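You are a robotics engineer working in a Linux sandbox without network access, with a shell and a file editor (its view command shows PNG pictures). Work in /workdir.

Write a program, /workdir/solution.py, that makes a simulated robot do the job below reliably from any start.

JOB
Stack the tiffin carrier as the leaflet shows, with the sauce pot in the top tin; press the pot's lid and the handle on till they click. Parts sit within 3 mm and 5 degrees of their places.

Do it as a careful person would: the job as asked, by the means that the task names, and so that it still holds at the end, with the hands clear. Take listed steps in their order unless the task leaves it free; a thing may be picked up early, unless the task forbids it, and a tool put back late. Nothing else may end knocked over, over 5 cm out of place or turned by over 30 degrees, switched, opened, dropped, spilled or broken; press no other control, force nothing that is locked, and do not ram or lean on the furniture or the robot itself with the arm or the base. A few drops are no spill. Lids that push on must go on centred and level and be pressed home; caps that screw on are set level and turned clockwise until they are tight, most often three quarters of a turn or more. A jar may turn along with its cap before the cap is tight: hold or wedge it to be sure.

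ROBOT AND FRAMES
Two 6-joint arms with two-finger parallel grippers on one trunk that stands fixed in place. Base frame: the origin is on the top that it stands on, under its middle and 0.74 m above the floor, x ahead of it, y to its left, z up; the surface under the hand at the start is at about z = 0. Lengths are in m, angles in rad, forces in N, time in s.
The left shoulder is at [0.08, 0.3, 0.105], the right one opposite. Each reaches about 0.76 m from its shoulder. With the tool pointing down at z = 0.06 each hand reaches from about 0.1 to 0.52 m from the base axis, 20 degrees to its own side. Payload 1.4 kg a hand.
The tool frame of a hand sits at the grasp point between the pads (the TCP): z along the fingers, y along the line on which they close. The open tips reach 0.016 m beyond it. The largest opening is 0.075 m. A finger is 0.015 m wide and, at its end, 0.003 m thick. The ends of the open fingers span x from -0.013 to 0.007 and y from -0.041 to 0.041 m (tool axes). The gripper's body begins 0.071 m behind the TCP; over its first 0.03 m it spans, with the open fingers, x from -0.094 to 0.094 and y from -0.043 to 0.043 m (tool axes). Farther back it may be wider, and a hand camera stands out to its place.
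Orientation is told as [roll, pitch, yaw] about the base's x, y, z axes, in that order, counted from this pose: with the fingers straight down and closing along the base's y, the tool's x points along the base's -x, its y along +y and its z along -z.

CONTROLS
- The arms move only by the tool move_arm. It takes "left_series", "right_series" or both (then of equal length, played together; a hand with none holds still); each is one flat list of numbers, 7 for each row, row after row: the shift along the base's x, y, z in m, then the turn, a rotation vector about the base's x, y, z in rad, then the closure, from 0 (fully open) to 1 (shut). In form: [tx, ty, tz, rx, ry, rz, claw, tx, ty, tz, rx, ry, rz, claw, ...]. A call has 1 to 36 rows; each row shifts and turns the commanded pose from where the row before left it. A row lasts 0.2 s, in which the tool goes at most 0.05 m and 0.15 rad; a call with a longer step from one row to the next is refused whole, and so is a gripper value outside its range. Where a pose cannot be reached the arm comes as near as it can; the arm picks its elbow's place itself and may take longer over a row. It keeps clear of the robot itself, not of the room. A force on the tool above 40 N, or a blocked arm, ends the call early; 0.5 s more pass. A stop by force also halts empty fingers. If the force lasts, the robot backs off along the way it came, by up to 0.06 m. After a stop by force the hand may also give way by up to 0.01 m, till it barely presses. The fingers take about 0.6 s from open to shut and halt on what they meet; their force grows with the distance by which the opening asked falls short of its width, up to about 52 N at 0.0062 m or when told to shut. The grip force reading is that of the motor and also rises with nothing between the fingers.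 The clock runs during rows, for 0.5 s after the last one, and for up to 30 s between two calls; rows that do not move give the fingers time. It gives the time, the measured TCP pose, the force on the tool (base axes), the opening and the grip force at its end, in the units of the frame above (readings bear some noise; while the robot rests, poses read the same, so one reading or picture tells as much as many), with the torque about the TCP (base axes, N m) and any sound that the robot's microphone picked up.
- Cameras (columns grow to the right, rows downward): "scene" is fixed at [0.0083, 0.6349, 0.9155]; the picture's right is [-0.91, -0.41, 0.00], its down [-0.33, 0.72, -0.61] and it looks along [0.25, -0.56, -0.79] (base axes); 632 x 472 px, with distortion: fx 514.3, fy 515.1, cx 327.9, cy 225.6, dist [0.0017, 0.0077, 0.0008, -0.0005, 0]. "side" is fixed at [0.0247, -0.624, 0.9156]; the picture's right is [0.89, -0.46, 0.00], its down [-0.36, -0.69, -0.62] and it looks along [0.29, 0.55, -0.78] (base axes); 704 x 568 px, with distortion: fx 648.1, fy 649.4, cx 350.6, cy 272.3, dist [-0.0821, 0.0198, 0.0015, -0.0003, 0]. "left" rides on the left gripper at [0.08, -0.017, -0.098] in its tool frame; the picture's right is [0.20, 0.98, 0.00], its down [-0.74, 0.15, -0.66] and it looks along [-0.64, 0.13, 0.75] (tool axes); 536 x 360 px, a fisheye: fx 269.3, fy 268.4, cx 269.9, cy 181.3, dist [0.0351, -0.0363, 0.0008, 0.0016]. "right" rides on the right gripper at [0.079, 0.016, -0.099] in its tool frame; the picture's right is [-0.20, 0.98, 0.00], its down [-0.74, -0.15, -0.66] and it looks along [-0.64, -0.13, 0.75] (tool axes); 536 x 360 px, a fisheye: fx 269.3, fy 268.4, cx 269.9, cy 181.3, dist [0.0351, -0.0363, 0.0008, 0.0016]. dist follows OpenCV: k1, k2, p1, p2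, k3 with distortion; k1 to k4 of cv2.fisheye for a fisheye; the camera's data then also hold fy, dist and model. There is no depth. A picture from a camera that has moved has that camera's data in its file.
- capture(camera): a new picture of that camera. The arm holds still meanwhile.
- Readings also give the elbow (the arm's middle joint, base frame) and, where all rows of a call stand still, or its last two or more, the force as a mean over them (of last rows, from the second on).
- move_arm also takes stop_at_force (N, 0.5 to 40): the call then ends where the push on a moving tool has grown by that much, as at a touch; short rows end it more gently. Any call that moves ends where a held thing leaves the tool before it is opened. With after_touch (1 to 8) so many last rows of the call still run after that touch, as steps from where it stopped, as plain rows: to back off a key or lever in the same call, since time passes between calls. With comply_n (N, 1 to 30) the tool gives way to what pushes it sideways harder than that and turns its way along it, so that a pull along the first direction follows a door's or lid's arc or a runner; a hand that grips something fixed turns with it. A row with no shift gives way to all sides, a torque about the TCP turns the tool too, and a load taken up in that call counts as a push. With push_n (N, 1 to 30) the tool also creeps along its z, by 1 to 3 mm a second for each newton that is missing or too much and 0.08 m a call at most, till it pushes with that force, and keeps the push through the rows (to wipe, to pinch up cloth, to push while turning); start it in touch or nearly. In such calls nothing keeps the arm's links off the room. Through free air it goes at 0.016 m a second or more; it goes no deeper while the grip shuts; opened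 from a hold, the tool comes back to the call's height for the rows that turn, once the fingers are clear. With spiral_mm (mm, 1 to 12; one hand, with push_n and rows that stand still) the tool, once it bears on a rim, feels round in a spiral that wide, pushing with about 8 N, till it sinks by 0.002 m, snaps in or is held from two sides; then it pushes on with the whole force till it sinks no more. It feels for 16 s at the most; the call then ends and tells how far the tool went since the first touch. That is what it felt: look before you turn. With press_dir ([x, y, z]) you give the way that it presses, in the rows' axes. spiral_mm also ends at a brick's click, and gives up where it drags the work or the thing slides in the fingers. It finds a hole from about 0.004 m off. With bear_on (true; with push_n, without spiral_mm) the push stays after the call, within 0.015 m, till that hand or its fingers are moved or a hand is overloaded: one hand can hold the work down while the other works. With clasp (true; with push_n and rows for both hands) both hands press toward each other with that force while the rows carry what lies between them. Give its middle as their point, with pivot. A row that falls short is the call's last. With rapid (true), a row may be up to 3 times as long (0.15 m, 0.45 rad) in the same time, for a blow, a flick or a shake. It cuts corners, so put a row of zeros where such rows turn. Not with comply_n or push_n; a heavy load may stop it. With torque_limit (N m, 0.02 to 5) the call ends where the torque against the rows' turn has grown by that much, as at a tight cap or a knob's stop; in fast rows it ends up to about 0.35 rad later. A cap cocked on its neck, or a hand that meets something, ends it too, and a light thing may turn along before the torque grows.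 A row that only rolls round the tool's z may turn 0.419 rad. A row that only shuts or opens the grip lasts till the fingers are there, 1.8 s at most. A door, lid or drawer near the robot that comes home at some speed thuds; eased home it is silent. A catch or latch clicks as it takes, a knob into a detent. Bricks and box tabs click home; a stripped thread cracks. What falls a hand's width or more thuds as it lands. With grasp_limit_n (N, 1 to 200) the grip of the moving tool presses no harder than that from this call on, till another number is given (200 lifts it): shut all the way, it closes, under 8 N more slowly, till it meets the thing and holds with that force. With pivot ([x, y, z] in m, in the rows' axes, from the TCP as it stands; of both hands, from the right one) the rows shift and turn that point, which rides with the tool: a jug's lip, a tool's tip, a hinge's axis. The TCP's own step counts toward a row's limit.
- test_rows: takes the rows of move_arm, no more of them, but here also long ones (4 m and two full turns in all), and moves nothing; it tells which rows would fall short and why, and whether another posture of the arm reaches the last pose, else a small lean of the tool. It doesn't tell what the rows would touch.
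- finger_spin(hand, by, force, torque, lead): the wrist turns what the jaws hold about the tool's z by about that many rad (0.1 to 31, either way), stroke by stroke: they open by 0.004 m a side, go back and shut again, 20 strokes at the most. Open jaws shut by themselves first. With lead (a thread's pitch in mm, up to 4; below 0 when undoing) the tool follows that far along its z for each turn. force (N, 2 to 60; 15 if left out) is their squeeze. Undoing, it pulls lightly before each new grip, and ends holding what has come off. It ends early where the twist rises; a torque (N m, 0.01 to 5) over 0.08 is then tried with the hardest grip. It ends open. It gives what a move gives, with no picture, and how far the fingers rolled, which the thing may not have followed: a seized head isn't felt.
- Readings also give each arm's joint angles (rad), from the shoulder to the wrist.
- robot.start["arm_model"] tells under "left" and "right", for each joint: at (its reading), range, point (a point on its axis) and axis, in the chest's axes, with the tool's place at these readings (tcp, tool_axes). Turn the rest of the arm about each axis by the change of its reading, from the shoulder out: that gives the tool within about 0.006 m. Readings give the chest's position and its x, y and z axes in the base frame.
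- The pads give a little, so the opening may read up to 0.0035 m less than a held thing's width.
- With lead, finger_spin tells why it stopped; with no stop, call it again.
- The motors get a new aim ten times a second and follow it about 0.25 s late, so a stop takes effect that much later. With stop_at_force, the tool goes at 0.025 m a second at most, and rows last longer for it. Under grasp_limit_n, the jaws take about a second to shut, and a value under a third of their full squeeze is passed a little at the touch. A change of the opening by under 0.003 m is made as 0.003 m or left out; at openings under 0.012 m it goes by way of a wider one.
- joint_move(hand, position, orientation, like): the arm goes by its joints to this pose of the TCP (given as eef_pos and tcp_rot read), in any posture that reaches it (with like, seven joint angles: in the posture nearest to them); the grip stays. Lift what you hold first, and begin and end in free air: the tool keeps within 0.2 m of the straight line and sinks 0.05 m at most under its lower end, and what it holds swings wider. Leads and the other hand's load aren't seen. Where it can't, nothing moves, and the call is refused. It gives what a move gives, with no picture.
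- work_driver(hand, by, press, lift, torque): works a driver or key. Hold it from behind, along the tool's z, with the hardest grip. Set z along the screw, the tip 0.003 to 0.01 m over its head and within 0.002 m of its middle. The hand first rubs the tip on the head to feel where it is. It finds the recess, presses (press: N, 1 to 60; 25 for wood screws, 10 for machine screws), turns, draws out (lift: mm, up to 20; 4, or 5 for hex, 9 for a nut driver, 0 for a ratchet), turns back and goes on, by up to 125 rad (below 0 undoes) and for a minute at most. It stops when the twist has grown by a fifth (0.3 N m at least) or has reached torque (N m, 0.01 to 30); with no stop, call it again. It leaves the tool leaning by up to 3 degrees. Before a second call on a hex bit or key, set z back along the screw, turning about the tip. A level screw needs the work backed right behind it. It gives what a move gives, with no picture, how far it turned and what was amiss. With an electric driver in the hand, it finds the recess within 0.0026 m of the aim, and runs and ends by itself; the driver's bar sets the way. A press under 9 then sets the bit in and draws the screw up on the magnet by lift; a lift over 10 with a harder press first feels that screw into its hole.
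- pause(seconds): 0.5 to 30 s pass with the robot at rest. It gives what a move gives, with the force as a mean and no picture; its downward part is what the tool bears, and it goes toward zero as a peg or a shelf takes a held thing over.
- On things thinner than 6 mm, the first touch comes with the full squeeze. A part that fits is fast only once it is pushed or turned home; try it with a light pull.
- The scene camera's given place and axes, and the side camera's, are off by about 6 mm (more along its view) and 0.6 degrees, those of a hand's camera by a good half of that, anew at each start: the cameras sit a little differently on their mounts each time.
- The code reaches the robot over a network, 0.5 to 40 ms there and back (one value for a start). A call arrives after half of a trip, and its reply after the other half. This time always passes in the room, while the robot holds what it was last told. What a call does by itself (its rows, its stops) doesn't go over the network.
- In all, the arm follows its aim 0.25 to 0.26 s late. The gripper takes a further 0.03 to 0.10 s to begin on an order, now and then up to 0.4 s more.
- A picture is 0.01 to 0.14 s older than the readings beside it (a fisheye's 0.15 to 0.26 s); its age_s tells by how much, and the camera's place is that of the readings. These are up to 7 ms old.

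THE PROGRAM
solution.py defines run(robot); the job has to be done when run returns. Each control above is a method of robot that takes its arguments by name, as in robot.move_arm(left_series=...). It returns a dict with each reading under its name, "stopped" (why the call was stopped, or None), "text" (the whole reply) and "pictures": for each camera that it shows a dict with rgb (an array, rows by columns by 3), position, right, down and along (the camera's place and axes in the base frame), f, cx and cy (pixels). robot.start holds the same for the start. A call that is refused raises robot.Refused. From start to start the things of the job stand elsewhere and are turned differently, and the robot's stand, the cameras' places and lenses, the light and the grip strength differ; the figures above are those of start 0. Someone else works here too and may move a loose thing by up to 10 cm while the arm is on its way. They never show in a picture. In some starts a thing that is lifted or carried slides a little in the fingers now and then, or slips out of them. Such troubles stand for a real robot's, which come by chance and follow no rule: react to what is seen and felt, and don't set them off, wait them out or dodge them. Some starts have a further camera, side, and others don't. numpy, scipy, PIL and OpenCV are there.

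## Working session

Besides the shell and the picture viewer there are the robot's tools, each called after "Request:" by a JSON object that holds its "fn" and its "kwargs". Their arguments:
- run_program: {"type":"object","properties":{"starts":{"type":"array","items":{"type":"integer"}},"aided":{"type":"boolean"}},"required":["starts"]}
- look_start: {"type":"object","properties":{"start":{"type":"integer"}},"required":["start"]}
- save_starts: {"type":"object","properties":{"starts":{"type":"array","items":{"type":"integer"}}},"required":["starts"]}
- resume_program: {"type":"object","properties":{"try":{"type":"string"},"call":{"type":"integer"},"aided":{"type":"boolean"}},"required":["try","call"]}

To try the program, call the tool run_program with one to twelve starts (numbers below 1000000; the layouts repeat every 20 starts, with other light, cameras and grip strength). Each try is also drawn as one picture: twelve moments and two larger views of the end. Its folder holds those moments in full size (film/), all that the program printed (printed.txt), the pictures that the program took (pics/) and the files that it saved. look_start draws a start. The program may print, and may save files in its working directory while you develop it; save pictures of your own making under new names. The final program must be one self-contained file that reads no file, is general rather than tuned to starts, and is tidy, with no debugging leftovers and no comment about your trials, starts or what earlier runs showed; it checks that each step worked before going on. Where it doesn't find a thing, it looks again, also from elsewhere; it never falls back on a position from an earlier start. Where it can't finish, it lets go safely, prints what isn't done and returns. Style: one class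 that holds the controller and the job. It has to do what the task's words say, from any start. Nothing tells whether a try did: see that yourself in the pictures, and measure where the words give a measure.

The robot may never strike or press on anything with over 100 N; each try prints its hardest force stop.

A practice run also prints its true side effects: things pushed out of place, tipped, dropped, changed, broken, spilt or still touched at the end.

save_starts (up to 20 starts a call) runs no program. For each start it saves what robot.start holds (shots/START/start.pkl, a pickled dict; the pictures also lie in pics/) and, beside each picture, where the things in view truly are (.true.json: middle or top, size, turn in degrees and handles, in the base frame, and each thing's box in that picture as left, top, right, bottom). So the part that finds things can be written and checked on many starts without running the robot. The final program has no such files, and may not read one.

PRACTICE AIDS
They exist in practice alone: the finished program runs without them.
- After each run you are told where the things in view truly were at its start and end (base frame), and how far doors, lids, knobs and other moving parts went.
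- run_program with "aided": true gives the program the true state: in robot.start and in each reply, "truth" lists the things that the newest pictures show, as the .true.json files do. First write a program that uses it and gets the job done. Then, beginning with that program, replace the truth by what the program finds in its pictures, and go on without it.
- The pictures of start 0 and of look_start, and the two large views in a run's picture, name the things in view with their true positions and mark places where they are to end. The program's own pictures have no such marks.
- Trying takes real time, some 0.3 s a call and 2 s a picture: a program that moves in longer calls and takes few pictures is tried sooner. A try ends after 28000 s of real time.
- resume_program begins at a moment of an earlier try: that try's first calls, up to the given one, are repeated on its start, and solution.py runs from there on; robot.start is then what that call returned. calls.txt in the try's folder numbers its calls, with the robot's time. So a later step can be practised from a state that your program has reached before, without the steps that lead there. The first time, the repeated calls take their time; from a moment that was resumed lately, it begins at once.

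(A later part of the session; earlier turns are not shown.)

Request:
{"fn": "run_program", "kwargs": {"starts": [6011,6012,6013,6014,6015,6016,6017,6018,6019,31434,260803,845190]}}

```text
start 6011: the program ran to its end; ended at 1274 s after 847 calls; force stops 0; side effects: none; picture: runs/035_start6011/film.png
truly, at the start (base frame, m): green tiffin tin middle [0.405, -0.23, 0.031], turned 104.0 degrees; yellow tiffin tin middle [0.188, 0.176, 0.031], turned -3.0 degrees; blue tiffin tin middle [0.22, -0.138, 0.031], turned 18.0 degrees; pink tiffin tin middle [0.496, 0.398, 0.03], turned 30.0 degrees; white sauce pot middle [0.346, 0.37, 0.022], turned -135.0 degrees; cream tiffin cover middle [0.42, 0.215, 0.022], turned -90.0 degrees; red pot lid middle [0.31, -0.374, 0.015], turned 4.0 degrees; tiffin handle middle [0.403, -0.11, 0.037], turned 0.0 degrees; tiffin frame middle [0.355, 0.05, 0.113], turned -90.0 degrees; grey drying board middle [0.335, 0.05, 0.004], turned -90.0 degrees; tiffin carrier leaflet middle [0.59, 0.052, 0.133], turned -90.0 degrees; label feeder middle [0.271, -0.6, 0.038], turned -90.0 degrees; delivery label middle [0.245, -0.6, 0.075], turned -90.0 degrees
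truly, at the end (base frame, m): green tiffin tin middle [0.355, 0.051, 0.035], turned 90.0 degrees; yellow tiffin tin middle [0.356, 0.051, 0.076], turned -90.0 degrees; blue tiffin tin middle [0.355, 0.05, 0.117], turned 89.0 degrees; pink tiffin tin middle [0.354, 0.05, 0.157], turned -90.0 degrees; white sauce pot middle [0.354, 0.05, 0.155], turned 157.0 degrees; cream tiffin cover middle [0.354, 0.049, 0.19], turned -119.0 degrees; red pot lid middle [0.354, 0.05, 0.166], turned 165.0 degrees; tiffin handle middle [0.355, 0.05, 0.234], turned 90.0 degrees; delivery label middle [0.245, -0.6, 0.075], turned -90.0 degrees; tiffin frame middle [0.355, 0.05, 0.113], turned -90.0 degrees; grey drying board middle [0.335, 0.05, 0.004], turned -90.0 degrees; label feeder middle [0.271, -0.6, 0.038], turned -90.0 degrees; prawn dumpling pack middle [0.075, -0.615, 0.02], turned -87.0 degrees; chicken dumpling pack middle [-0.025, -0.615, 0.02], turned -87.0 degrees
truly, parts that move: brown carton left top flap turns from 90 (shut) to 0 (open) degrees: 0 at the start, 0 to 0 on the way, 0 at the end
The tiffin carrier is stacked and closed.

start 6012: the program ran to its end; ended at 1427 s after 931 calls; force stops 0; side effects: none; picture: runs/035_start6012/film.png
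truly, at the start (base frame, m): green tiffin tin middle [0.46, -0.249, 0.031], turned 23.0 degrees; yellow tiffin tin middle [0.159, 0.154, 0.028], turned -101.0 degrees; blue tiffin tin middle [0.21, -0.125, 0.031], turned 126.0 degrees; pink tiffin tin middle [0.389, 0.45, 0.031], turned -98.0 degrees; white sauce pot middle [0.276, 0.493, 0.022], turned -41.0 degrees; cream tiffin cover middle [0.393, 0.264, 0.022], turned 7.0 degrees; red pot lid middle [0.265, -0.304, 0.016], turned -137.0 degrees; tiffin handle middle [0.403, -0.06, 0.037], turned 0.0 degrees; tiffin frame middle [0.355, 0.1, 0.113], turned -90.0 degrees; grey drying board middle [0.335, 0.1, 0.004], turned -90.0 degrees; tiffin carrier leaflet middle [0.587, 0.1, 0.133], turned -90.0 degrees; label feeder middle [0.271, -0.55, 0.038], turned -90.0 degrees; delivery label middle [0.245, -0.55, 0.075], turned -90.0 degrees; prawn dumpling pack middle [0.075, -0.565, 0.02], turned -87.0 degrees
truly, at the end (base frame, m): green tiffin tin middle [0.355, 0.1, 0.035], turned 89.0 degrees; yellow tiffin tin middle [0.356, 0.101, 0.076], turned -90.0 degrees; blue tiffin tin middle [0.355, 0.1, 0.117], turned 89.0 degrees; pink tiffin tin middle [0.355, 0.099, 0.158], turned -90.0 degrees; white sauce pot middle [0.356, 0.099, 0.155], turned -100.0 degrees; cream tiffin cover middle [0.355, 0.098, 0.19], turned -19.0 degrees; red pot lid middle [0.356, 0.099, 0.166], turned -37.0 degrees; tiffin handle middle [0.355, 0.1, 0.234], turned 90.0 degrees; delivery label middle [0.245, -0.55, 0.075], turned -90.0 degrees; label feeder middle [0.271, -0.55, 0.038], turned -90.0 degrees; tiffin frame middle [0.355, 0.1, 0.113], turned -90.0 degrees; grey drying board middle [0.335, 0.1, 0.004], turned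 -90.0 degrees; prawn dumpling pack middle [0.075, -0.565, 0.02], turned -87.0 degrees; chicken dumpling pack middle [-0.025, -0.565, 0.02], turned -87.0 degrees; tiffin carrier leaflet middle [0.587, 0.1, 0.133], turned -90.0 degrees
truly, parts that move: brown carton left top flap turns from 90 (shut) to 0 (open) degrees: 0 at the start, 0 to 0 on the way, 0 at the end
Setback: the cover part is not where it was.
The tiffin carrier is stacked and closed.

start 6013: the program ran to its end; ended at 1375 s after 897 calls; force stops 0; side effects: none; picture: runs/035_start6013/film.png
truly, at the start (base frame, m): green tiffin tin middle [0.528, -0.313, 0.031], turned -141.0 degrees; yellow tiffin tin middle [0.254, 0.253, 0.031], turned 31.0 degrees; blue tiffin tin middle [0.239, -0.031, 0.031], turned 46.0 degrees; pink tiffin tin middle [0.532, 0.441, 0.031], turned 85.0 degrees; white sauce pot middle [0.351, 0.482, 0.019], turned 78.0 degrees; cream tiffin cover middle [0.457, 0.215, 0.022], turned 1.0 degrees; red pot lid middle [0.341, -0.341, 0.016], turned -166.0 degrees; tiffin handle middle [0.453, -0.11, 0.037], turned 0.0 degrees; tiffin frame middle [0.405, 0.05, 0.113], turned -90.0 degrees; grey drying board middle [0.385, 0.05, 0.004], turned -90.0 degrees; label feeder middle [0.321, -0.6, 0.038], turned -90.0 degrees; delivery label middle [0.295, -0.6, 0.075], turned -90.0 degrees; tiffin carrier leaflet middle [0.637, 0.05, 0.133], turned -90.0 degrees; prawn dumpling pack middle [0.125, -0.615, 0.02], turned -87.0 degrees
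truly, at the end (base frame, m): green tiffin tin middle [0.405, 0.05, 0.035], turned -90.0 degrees; yellow tiffin tin middle [0.405, 0.049, 0.076], turned -89.0 degrees; blue tiffin tin middle [0.404, 0.049, 0.117], turned 90.0 degrees; pink tiffin tin middle [0.404, 0.05, 0.157], turned 90.0 degrees; white sauce pot middle [0.403, 0.05, 0.155], turned -29.0 degrees; cream tiffin cover middle [0.405, 0.049, 0.19], turned -29.0 degrees; red pot lid middle [0.403, 0.05, 0.166], turned -87.0 degrees; tiffin handle middle [0.405, 0.05, 0.234], turned -90.0 degrees; delivery label middle [0.295, -0.6, 0.075], turned -90.0 degrees; label feeder middle [0.321, -0.6, 0.038], turned -90.0 degrees; tiffin frame middle [0.405, 0.05, 0.113], turned -90.0 degrees; grey drying board middle [0.385, 0.05, 0.004], turned -90.0 degrees; prawn dumpling pack middle [0.125, -0.615, 0.02], turned -87.0 degrees; chicken dumpling pack middle [0.025, -0.615, 0.02], turned -87.0 degrees
Setback: the yellow part slipped out of the fingers.
Setback: the pink part slipped out of the fingers.
The tiffin carrier is stacked and closed.

start 6014: the program ran to its end; ended at 1485 s after 1001 calls; force stops 0; side effects: none; picture: runs/035_start6014/film.png
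truly, at the start (base frame, m): green tiffin tin middle [0.505, -0.409, 0.031], turned 57.0 degrees; yellow tiffin tin middle [0.249, 0.218, 0.031], turned 44.0 degrees; blue tiffin tin middle [0.235, -0.11, 0.031], turned 49.0 degrees; pink tiffin tin middle [0.486, 0.332, 0.031], turned 126.0 degrees; white sauce pot middle [0.334, 0.389, 0.022], turned -172.0 degrees; cream tiffin cover middle [0.47, 0.165, 0.022], turned -90.0 degrees; red pot lid middle [0.351, -0.423, 0.015], turned -16.0 degrees; tiffin handle middle [0.413, -0.182, 0.019], turned -56.0 degrees; tiffin frame middle [0.405, 0.0, 0.113], turned -90.0 degrees; grey drying board middle [0.385, 0.0, 0.004], turned -90.0 degrees; label feeder middle [0.321, -0.65, 0.038], turned -90.0 degrees; delivery label middle [0.295, -0.65, 0.075], turned -90.0 degrees; tiffin carrier leaflet middle [0.637, 0.0, 0.133], turned -90.0 degrees
truly, at the end (base frame, m): green tiffin tin middle [0.406, 0.0, 0.035], turned 90.0 degrees; yellow tiffin tin middle [0.406, -0.001, 0.076], turned -90.0 degrees; blue tiffin tin middle [0.405, -0.001, 0.117], turned 90.0 degrees; pink tiffin tin middle [0.405, -0.001, 0.158], turned 90.0 degrees; white sauce pot middle [0.406, -0.003, 0.155], turned 152.0 degrees; cream tiffin cover middle [0.405, -0.002, 0.19], turned -110.0 degrees; red pot lid middle [0.406, -0.003, 0.166], turned 144.0 degrees; tiffin handle middle [0.405, 0.0, 0.234], turned 90.0 degrees; delivery label middle [0.295, -0.65, 0.075], turned -90.0 degrees; tiffin frame middle [0.405, 0.0, 0.113], turned -90.0 degrees; grey drying board middle [0.385, 0.0, 0.004], turned -90.0 degrees; label feeder middle [0.321, -0.65, 0.038], turned -90.0 degrees; prawn dumpling pack middle [0.125, -0.665, 0.02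], turned -87.0 degrees
truly, parts that move: brown carton left top flap turns from 90 (shut) to 0 (open) degrees: 0 at the start, 0 to 0 on the way, 0 at the end
Setback: the green part slipped out of the fingers.
Setback: the yellow part slipped out of the fingers.
Setback: the blue part slipped out of the fingers.
Setback: the pink part is not where it was.
Setback: the cover part is not seen at the stack.
The tiffin carrier is stacked and closed.

start 6015: the program ran to its end; ended at 1102 s after 718 calls; force stops 0; side effects: none; picture: runs/035_start6015/film.png
truly, at the start (base frame, m): green tiffin tin middle [0.453, -0.316, 0.031], turned 83.0 degrees; yellow tiffin tin middle [0.236, 0.198, 0.031], turned -113.0 degrees; blue tiffin tin middle [0.235, -0.118, 0.031], turned -50.0 degrees; pink tiffin tin middle [0.519, 0.347, 0.031], turned 147.0 degrees; white sauce pot middle [0.339, 0.386, 0.022], turned 47.0 degrees; cream tiffin cover middle [0.439, 0.167, 0.022], turned -16.0 degrees; red pot lid middle [0.315, -0.339, 0.016], turned 90.0 degrees; tiffin handle middle [0.453, -0.16, 0.037], turned 0.0 degrees; tiffin frame middle [0.405, 0.0, 0.113], turned -90.0 degrees; grey drying board middle [0.385, 0.0, 0.004], turned -90.0 degrees; label feeder middle [0.321, -0.65, 0.038], turned -90.0 degrees; delivery label middle [0.295, -0.65, 0.075], turned -90.0 degrees; tiffin carrier leaflet middle [0.637, 0.0, 0.133], turned -90.0 degrees
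truly, at the end (base frame, m): green tiffin tin middle [0.406, 0.001, 0.035], turned 90.0 degrees; yellow tiffin tin middle [0.406, 0.0, 0.076], turned -90.0 degrees; blue tiffin tin middle [0.405, 0.0, 0.117], turned -90.0 degrees; pink tiffin tin middle [0.405, 0.001, 0.158], turned 90.0 degrees; white sauce pot middle [0.406, 0.001, 0.155], turned 9.0 degrees; cream tiffin cover middle [0.406, 0.001, 0.19], turned -34.0 degrees; red pot lid middle [0.406, 0.001, 0.166], turned 159.0 degrees; tiffin handle middle [0.405, 0.0, 0.234], turned 90.0 degrees; delivery label middle [0.295, -0.65, 0.075], turned -90.0 degrees; tiffin frame middle [0.405, 0.0, 0.113], turned -90.0 degrees; grey drying board middle [0.385, 0.0, 0.004], turned -90.0 degrees; label feeder middle [0.321, -0.65, 0.038], turned -90.0 degrees; prawn dumpling pack middle [0.125, -0.665, 0.02], turned -87.0 degrees
The tiffin carrier is stacked and closed.

start 6016: the program ran to its end; ended at 1262 s after 825 calls; force stops 0; side effects: none; picture: runs/035_start6016/film.png
truly, at the start (base frame, m): green tiffin tin middle [0.531, -0.345, 0.031], turned -146.0 degrees; yellow tiffin tin middle [0.222, 0.219, 0.03], turned -39.0 degrees; blue tiffin tin middle [0.222, -0.036, 0.03], turned 159.0 degrees; pink tiffin tin middle [0.538, 0.327, 0.031], turned -36.0 degrees; white sauce pot middle [0.359, 0.358, 0.022], turned 29.0 degrees; cream tiffin cover middle [0.47, 0.165, 0.022], turned -90.0 degrees; red pot lid middle [0.378, -0.276, 0.016], turned -164.0 degrees; tiffin handle middle [0.5, -0.085, 0.019], turned 93.0 degrees; tiffin frame middle [0.405, 0.0, 0.113], turned -90.0 degrees; grey drying board middle [0.385, 0.0, 0.004], turned -90.0 degrees; label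 feeder middle [0.321, -0.65, 0.038], turned -90.0 degrees; delivery label middle [0.295, -0.65, 0.075], turned -90.0 degrees; tiffin carrier leaflet middle [0.637, 0.0, 0.133], turned -90.0 degrees
truly, at the end (base frame, m): green tiffin tin middle [0.405, 0.0, 0.035], turned -90.0 degrees; yellow tiffin tin middle [0.405, 0.001, 0.076], turned -90.0 degrees; blue tiffin tin middle [0.405, 0.0, 0.117], turned 90.0 degrees; pink tiffin tin middle [0.405, -0.001, 0.158], turned -90.0 degrees; white sauce pot middle [0.404, -0.001, 0.155], turned 4.0 degrees; cream tiffin cover middle [0.405, -0.001, 0.19], turned -108.0 degrees; red pot lid middle [0.404, -0.001, 0.166], turned -144.0 degrees; tiffin handle middle [0.405, 0.0, 0.234], turned 90.0 degrees; delivery label middle [0.295, -0.65, 0.075], turned -90.0 degrees; tiffin frame middle [0.405, 0.0, 0.113], turned -90.0 degrees; grey drying board middle [0.385, 0.0, 0.004], turned -90.0 degrees; label feeder middle [0.321, -0.65, 0.038], turned -90.0 degrees; prawn dumpling pack middle [0.125, -0.665, 0.02], turned -87.0 degrees
The tiffin carrier is stacked and closed.

start 6017: the program ran to its end; ended at 1489 s after 942 calls; force stops 0; side effects: none; picture: runs/035_start6017/film.png
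truly, at the start (base frame, m): green tiffin tin middle [0.485, -0.315, 0.031], turned -173.0 degrees; yellow tiffin tin middle [0.3, 0.2, 0.031], turned -95.0 degrees; blue tiffin tin middle [0.222, -0.14, 0.03], turned 79.0 degrees; pink tiffin tin middle [0.47, 0.383, 0.031], turned 162.0 degrees; white sauce pot middle [0.318, 0.328, 0.022], turned 150.0 degrees; cream tiffin cover middle [0.47, 0.165, 0.022], turned -90.0 degrees; red pot lid middle [0.315, -0.412, 0.016], turned -74.0 degrees; tiffin handle middle [0.374, -0.153, 0.019], turned -149.0 degrees; tiffin frame middle [0.405, 0.0, 0.113], turned -90.0 degrees; grey drying board middle [0.385, 0.0, 0.004], turned -90.0 degrees; tiffin carrier leaflet middle [0.639, 0.012, 0.133], turned -90.0 degrees; label feeder middle [0.321, -0.65, 0.038], turned -90.0 degrees; delivery label middle [0.295, -0.65, 0.075], turned -90.0 degrees
truly, at the end (base frame, m): green tiffin tin middle [0.406, 0.001, 0.035], turned -90.0 degrees; yellow tiffin tin middle [0.406, -0.001, 0.076], turned -90.0 degrees; blue tiffin tin middle [0.405, -0.001, 0.117], turned 90.0 degrees; pink tiffin tin middle [0.405, 0.0, 0.158], turned 90.0 degrees; white sauce pot middle [0.407, 0.0, 0.155], turned 117.0 degrees; cream tiffin cover middle [0.406, 0.001, 0.19], turned -104.0 degrees; red pot lid middle [0.407, 0.0, 0.166], turned 159.0 degrees; tiffin handle middle [0.405, 0.0, 0.234], turned 90.0 degrees; delivery label middle [0.295, -0.65, 0.075], turned -90.0 degrees; tiffin frame middle [0.405, 0.0, 0.113], turned -90.0 degrees; grey drying board middle [0.385, 0.0, 0.004], turned -90.0 degrees; label feeder middle [0.321, -0.65, 0.038], turned -90.0 degrees; prawn dumpling pack middle [0.125, -0.665, 0.02], turned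 -87.0 degrees
truly, parts that move: brown carton left top flap turns from 90 (shut) to 0 (open) degrees: 0 at the start, 0 to 0 on the way, 0 at the end
Setback: the lid part slipped out of the fingers.
Setback: the cover part slipped out of the fingers.
The tiffin carrier is stacked and closed.

start 6018: the program ran to its end; ended at 1312 s after 836 calls; force stops 0; side effects: none; picture: runs/035_start6018/film.png
truly, at the start (base frame, m): green tiffin tin middle [0.546, -0.344, 0.03], turned -148.0 degrees; yellow tiffin tin middle [0.21, 0.246, 0.028], turned 12.0 degrees; blue tiffin tin middle [0.243, -0.044, 0.031], turned -19.0 degrees; pink tiffin tin middle [0.517, 0.388, 0.031], turned -6.0 degrees; white sauce pot middle [0.358, 0.382, 0.022], turned -148.0 degrees; cream tiffin cover middle [0.47, 0.215, 0.022], turned -90.0 degrees; red pot lid middle [0.315, -0.308, 0.016], turned -55.0 degrees; tiffin handle middle [0.453, -0.11, 0.037], turned 0.0 degrees; tiffin frame middle [0.405, 0.05, 0.113], turned -90.0 degrees; grey drying board middle [0.385, 0.05, 0.004], turned -90.0 degrees; label feeder middle [0.321, -0.6, 0.038], turned -90.0 degrees; delivery label middle [0.295, -0.6, 0.075], turned -90.0 degrees; tiffin carrier leaflet middle [0.637, 0.05, 0.133], turned -90.0 degrees; prawn dumpling pack middle [0.125, -0.615, 0.02], turned -87.0 degrees
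truly, at the end (base frame, m): green tiffin tin middle [0.406, 0.05, 0.035], turned -90.0 degrees; yellow tiffin tin middle [0.405, 0.05, 0.076], turned -90.0 degrees; blue tiffin tin middle [0.405, 0.05, 0.117], turned -90.0 degrees; pink tiffin tin middle [0.404, 0.05, 0.158], turned -90.0 degrees; white sauce pot middle [0.403, 0.05, 0.155], turned -120.0 degrees; cream tiffin cover middle [0.405, 0.049, 0.19], turned -121.0 degrees; red pot lid middle [0.403, 0.05, 0.166], turned 35.0 degrees; tiffin handle middle [0.405, 0.05, 0.234], turned -90.0 degrees; delivery label middle [0.295, -0.6, 0.075], turned -90.0 degrees; label feeder middle [0.321, -0.6, 0.038], turned -90.0 degrees; tiffin frame middle [0.405, 0.05, 0.113], turned -90.0 degrees; grey drying board middle [0.385, 0.05, 0.004], turned -90.0 degrees; prawn dumpling pack middle [0.125, -0.615, 0.02], turned -87.0 degrees; chicken dumpling pack middle [0.025, -0.615, 0.02], turned -87.0 degrees
Setback: the pot part is not where it was.
The tiffin carrier is stacked and closed.

start 6019: the program ran to its end; ended at 1305 s after 832 calls; force stops 0; side effects: none; picture: runs/035_start6019/film.png
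truly, at the start (base frame, m): green tiffin tin middle [0.507, -0.254, 0.031], turned -4.0 degrees; yellow tiffin tin middle [0.219, 0.296, 0.029], turned 157.0 degrees; blue tiffin tin middle [0.212, -0.039, 0.028], turned 94.0 degrees; pink tiffin tin middle [0.478, 0.494, 0.031], turned 142.0 degrees; white sauce pot middle [0.331, 0.482, 0.022], turned 141.0 degrees; cream tiffin cover middle [0.47, 0.265, 0.022], turned -90.0 degrees; red pot lid middle [0.342, -0.314, 0.016], turned -3.0 degrees; tiffin handle middle [0.423, -0.088, 0.019], turned 111.0 degrees; tiffin frame middle [0.405, 0.1, 0.113], turned -90.0 degrees; grey drying board middle [0.385, 0.1, 0.004], turned -90.0 degrees; label feeder middle [0.321, -0.55, 0.038], turned -90.0 degrees; delivery label middle [0.295, -0.55, 0.075], turned -90.0 degrees; tiffin carrier leaflet middle [0.637, 0.1, 0.133], turned -90.0 degrees; prawn dumpling pack middle [0.125, -0.565, 0.02], turned -87.0 degrees
truly, at the end (base frame, m): green tiffin tin middle [0.405, 0.101, 0.035], turned 90.0 degrees; yellow tiffin tin middle [0.406, 0.1, 0.076], turned 90.0 degrees; blue tiffin tin middle [0.406, 0.1, 0.117], turned 90.0 degrees; pink tiffin tin middle [0.406, 0.101, 0.158], turned 90.0 degrees; white sauce pot middle [0.405, 0.101, 0.155], turned 102.0 degrees; cream tiffin cover middle [0.407, 0.101, 0.19], turned -110.0 degrees; red pot lid middle [0.405, 0.101, 0.166], turned 66.0 degrees; tiffin handle middle [0.405, 0.1, 0.234], turned 90.0 degrees; delivery label middle [0.295, -0.55, 0.075], turned -90.0 degrees; label feeder middle [0.321, -0.55, 0.038], turned -90.0 degrees; tiffin frame middle [0.405, 0.1, 0.113], turned -90.0 degrees; grey drying board middle [0.385, 0.1, 0.004], turned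 -90.0 degrees; prawn dumpling pack middle [0.125, -0.565, 0.02], turned -87.0 degrees; chicken dumpling pack middle [0.025, -0.565, 0.02], turned -87.0 degrees
truly, parts that move: brown carton left top flap turns from 90 (shut) to 0 (open) degrees: 0 at the start, 0 to 0 on the way, 0 at the end
Setback: the handle part slipped out of the fingers.
The tiffin carrier is stacked and closed.

start 31434: the program ran to its end; ended at 1370 s after 932 calls; force stops 0; side effects: none; picture: runs/035_start31434/film.png
truly, at the start (base frame, m): green tiffin tin middle [0.505, -0.409, 0.031], turned 57.0 degrees; yellow tiffin tin middle [0.249, 0.218, 0.031], turned 44.0 degrees; blue tiffin tin middle [0.235, -0.11, 0.031], turned 49.0 degrees; pink tiffin tin middle [0.486, 0.332, 0.031], turned 126.0 degrees; white sauce pot middle [0.334, 0.389, 0.022], turned -172.0 degrees; cream tiffin cover middle [0.47, 0.165, 0.022], turned -90.0 degrees; red pot lid middle [0.351, -0.423, 0.015], turned -16.0 degrees; tiffin handle middle [0.413, -0.182, 0.019], turned -56.0 degrees; tiffin frame middle [0.405, 0.0, 0.113], turned -90.0 degrees; grey drying board middle [0.385, 0.0, 0.004], turned -90.0 degrees; label feeder middle [0.321, -0.65, 0.038], turned -90.0 degrees; delivery label middle [0.295, -0.65, 0.075], turned -90.0 degrees; tiffin carrier leaflet middle [0.637, 0.0, 0.133], turned -90.0 degrees
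truly, at the end (base frame, m): green tiffin tin middle [0.406, 0.0, 0.035], turned 90.0 degrees; yellow tiffin tin middle [0.406, 0.0, 0.076], turned 90.0 degrees; blue tiffin tin middle [0.406, 0.0, 0.117], turned 90.0 degrees; pink tiffin tin middle [0.405, -0.001, 0.158], turned 89.0 degrees; white sauce pot middle [0.405, -0.001, 0.155], turned 148.0 degrees; cream tiffin cover middle [0.405, -0.001, 0.19], turned -119.0 degrees; red pot lid middle [0.405, -0.001, 0.166], turned 143.0 degrees; tiffin handle middle [0.405, 0.0, 0.234], turned 90.0 degrees; delivery label middle [0.295, -0.65, 0.075], turned -90.0 degrees; tiffin frame middle [0.405, 0.0, 0.113], turned -90.0 degrees; grey drying board middle [0.385, 0.0, 0.004], turned -90.0 degrees; label feeder middle [0.321, -0.65, 0.038], turned -90.0 degrees; prawn dumpling pack middle [0.125, -0.665, 0.02], turned -87.0 degrees
truly, parts that move: brown carton left top flap turns from 90 (shut) to 0 (open) degrees: 0 at the start, 0 to 0 on the way, 0 at the end
The tiffin carrier is stacked and closed.

start 260803: the program ran to its end; ended at 1320 s after 849 calls; force stops 0; side effects: none; picture: runs/035_start260803/film.png
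truly, at the start (base frame, m): green tiffin tin middle [0.505, -0.291, 0.031], turned -145.0 degrees; yellow tiffin tin middle [0.213, 0.218, 0.029], turned 76.0 degrees; blue tiffin tin middle [0.235, 0.016, 0.031], turned 176.0 degrees; pink tiffin tin middle [0.449, 0.455, 0.031], turned 29.0 degrees; white sauce pot middle [0.312, 0.352, 0.022], turned 28.0 degrees; cream tiffin cover middle [0.47, 0.265, 0.022], turned -90.0 degrees; red pot lid middle [0.338, -0.248, 0.016], turned -47.0 degrees; tiffin handle middle [0.432, -0.053, 0.019], turned -126.0 degrees; tiffin frame middle [0.405, 0.1, 0.113], turned -90.0 degrees; grey drying board middle [0.385, 0.1, 0.004], turned -90.0 degrees; label feeder middle [0.321, -0.55, 0.038], turned -90.0 degrees; delivery label middle [0.295, -0.55, 0.075], turned -90.0 degrees; tiffin carrier leaflet middle [0.637, 0.1, 0.133], turned -90.0 degrees; prawn dumpling pack middle [0.125, -0.565, 0.02], turned -87.0 degrees
truly, at the end (base frame, m): green tiffin tin middle [0.406, 0.101, 0.035], turned -90.0 degrees; yellow tiffin tin middle [0.406, 0.099, 0.076], turned 90.0 degrees; blue tiffin tin middle [0.406, 0.1, 0.117], turned -90.0 degrees; pink tiffin tin middle [0.405, 0.101, 0.158], turned -90.0 degrees; white sauce pot middle [0.406, 0.1, 0.155], turned 0.0 degrees; cream tiffin cover middle [0.406, 0.101, 0.19], turned -120.0 degrees; red pot lid middle [0.406, 0.1, 0.166], turned -7.0 degrees; tiffin handle middle [0.405, 0.1, 0.234], turned 90.0 degrees; delivery label middle [0.295, -0.55, 0.075], turned -90.0 degrees; label feeder middle [0.321, -0.55, 0.038], turned -90.0 degrees; tiffin frame middle [0.405, 0.1, 0.113], turned -90.0 degrees; grey drying board middle [0.385, 0.1, 0.004], turned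 -90.0 degrees; prawn dumpling pack middle [0.125, -0.565, 0.02], turned -87.0 degrees; chicken dumpling pack middle [0.025, -0.565, 0.02], turned -87.0 degrees
truly, parts that move: brown carton left top flap turns from 90 (shut) to 0 (open) degrees: 0 at the start, 0 to 0 on the way, 0 at the end; brown carton left wall turns from 90 (shut) to 0 (open) degrees: 2 at the start, 2 to 2 on the way, 2 at the end; brown carton front top flap turns from 90 (shut) to 0 (open) degrees: 0 at the start, 0 to 0 on the way, 0 at the end
Setback: the pink part is not where it was.
The tiffin carrier is stacked and closed.

start 845190: the program ran to its end; ended at 1721 s after 1079 calls; force stops 0; side effects: none; picture: runs/035_start845190/film.png
truly, at the start (base frame, m): green tiffin tin middle [0.442, -0.238, 0.031], turned 93.0 degrees; yellow tiffin tin middle [0.267, 0.267, 0.031], turned -23.0 degrees; blue tiffin tin middle [0.225, -0.151, 0.03], turned 24.0 degrees; pink tiffin tin middle [0.499, 0.452, 0.031], turned -123.0 degrees; white sauce pot middle [0.335, 0.4, 0.022], turned -90.0 degrees; cream tiffin cover middle [0.451, 0.261, 0.022], turned 91.0 degrees; red pot lid middle [0.553, -0.212, 0.013], turned -41.0 degrees; tiffin handle middle [0.453, -0.11, 0.037], turned 0.0 degrees; tiffin frame middle [0.405, 0.05, 0.113], turned -90.0 degrees; grey drying board middle [0.385, 0.05, 0.004], turned -90.0 degrees; label feeder middle [0.321, -0.6, 0.038], turned -90.0 degrees; delivery label middle [0.295, -0.6, 0.075], turned -90.0 degrees; tiffin carrier leaflet middle [0.637, 0.05, 0.133], turned -90.0 degrees; prawn dumpling pack middle [0.125, -0.615, 0.02], turned -87.0 degrees
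truly, at the end (base frame, m): green tiffin tin middle [0.405, 0.051, 0.035], turned 90.0 degrees; yellow tiffin tin middle [0.406, 0.05, 0.076], turned -90.0 degrees; blue tiffin tin middle [0.405, 0.049, 0.117], turned 89.0 degrees; pink tiffin tin middle [0.405, 0.049, 0.157], turned 90.0 degrees; white sauce pot middle [0.405, 0.048, 0.155], turned -83.0 degrees; cream tiffin cover middle [0.405, 0.049, 0.19], turned 61.0 degrees; red pot lid middle [0.405, 0.048, 0.166], turned 23.0 degrees; tiffin handle middle [0.405, 0.05, 0.234], turned -90.0 degrees; delivery label middle [0.295, -0.6, 0.075], turned -90.0 degrees; label feeder middle [0.321, -0.6, 0.038], turned -90.0 degrees; tiffin frame middle [0.405, 0.05, 0.113], turned -90.0 degrees; grey drying board middle [0.385, 0.05, 0.004], turned -90.0 degrees; prawn dumpling pack middle [0.125, -0.615, 0.02], turned -87.0 degrees; chicken dumpling pack middle [0.025, -0.615, 0.02], turned -87.0 degrees
Setback: the pot part slipped out of the fingers.
Setback: the lid part slipped out of the fingers.
Setback: the lid part does not go down into its place.
Setback: the handle part slipped out of the fingers.
Setback: the handle part slipped out of the fingers.
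The tiffin carrier is stacked and closed.
```

```bash
cd /workdir; cmp solution.py final_b.py && cmp solution.py runs/035_start845190/solution.py && echo "solution.py is the tested file"; grep -l slipped runs/03[45]*/printed.txt | wc -l; cat runs/03[45]*/printed.txt | grep Setback | sed -E 's/the (green|yellow|blue|pink|pot|lid|cover|handle) part/PART/' | sort | uniq -c; python3 - <<'E'
import cv2,numpy as np
ims=[]
for s in (6013,6014,6015,6016,6017,6018,6019,31434,260803,845190):
    f=cv2.imread('runs/035_start%d/film.png'%s); im=f[400:600,960:1280]
    im=cv2.resize(im[10:170,50:270],None,fx=1.8,fy=1.8,interpolation=cv2.INTER_CUBIC); cv2.putText(im,str(s),(4,18),0,.6,(0,255,255),2); ims.append(im)
ims+=[0*ims[0]]*2
cv2.imwrite('v/a.png',np.vstack([np.hstack(ims[i:i+4]) for i in (0,4,8)]))
E
```

```text
solution.py is the tested file
5
      1 Setback: PART does not go down into its place.
      1 Setback: PART is not seen at the stack.
      8 Setback: PART is not where it was.
     12 Setback: PART slipped out of the fingers.
      1 Setback: the fingers missed PART.
```

View /workdir/v/a.png

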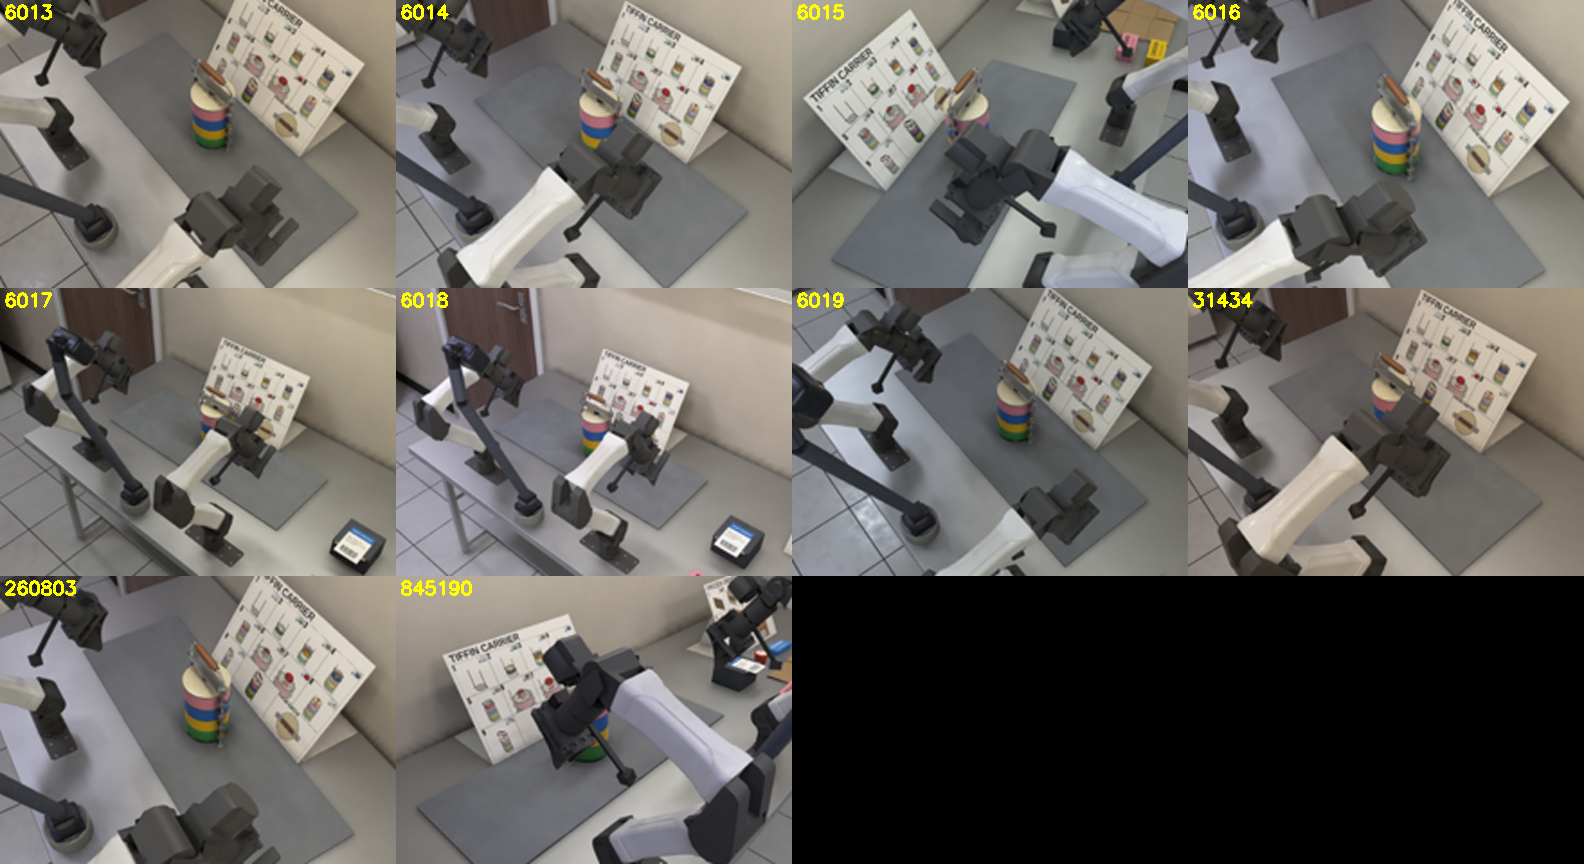

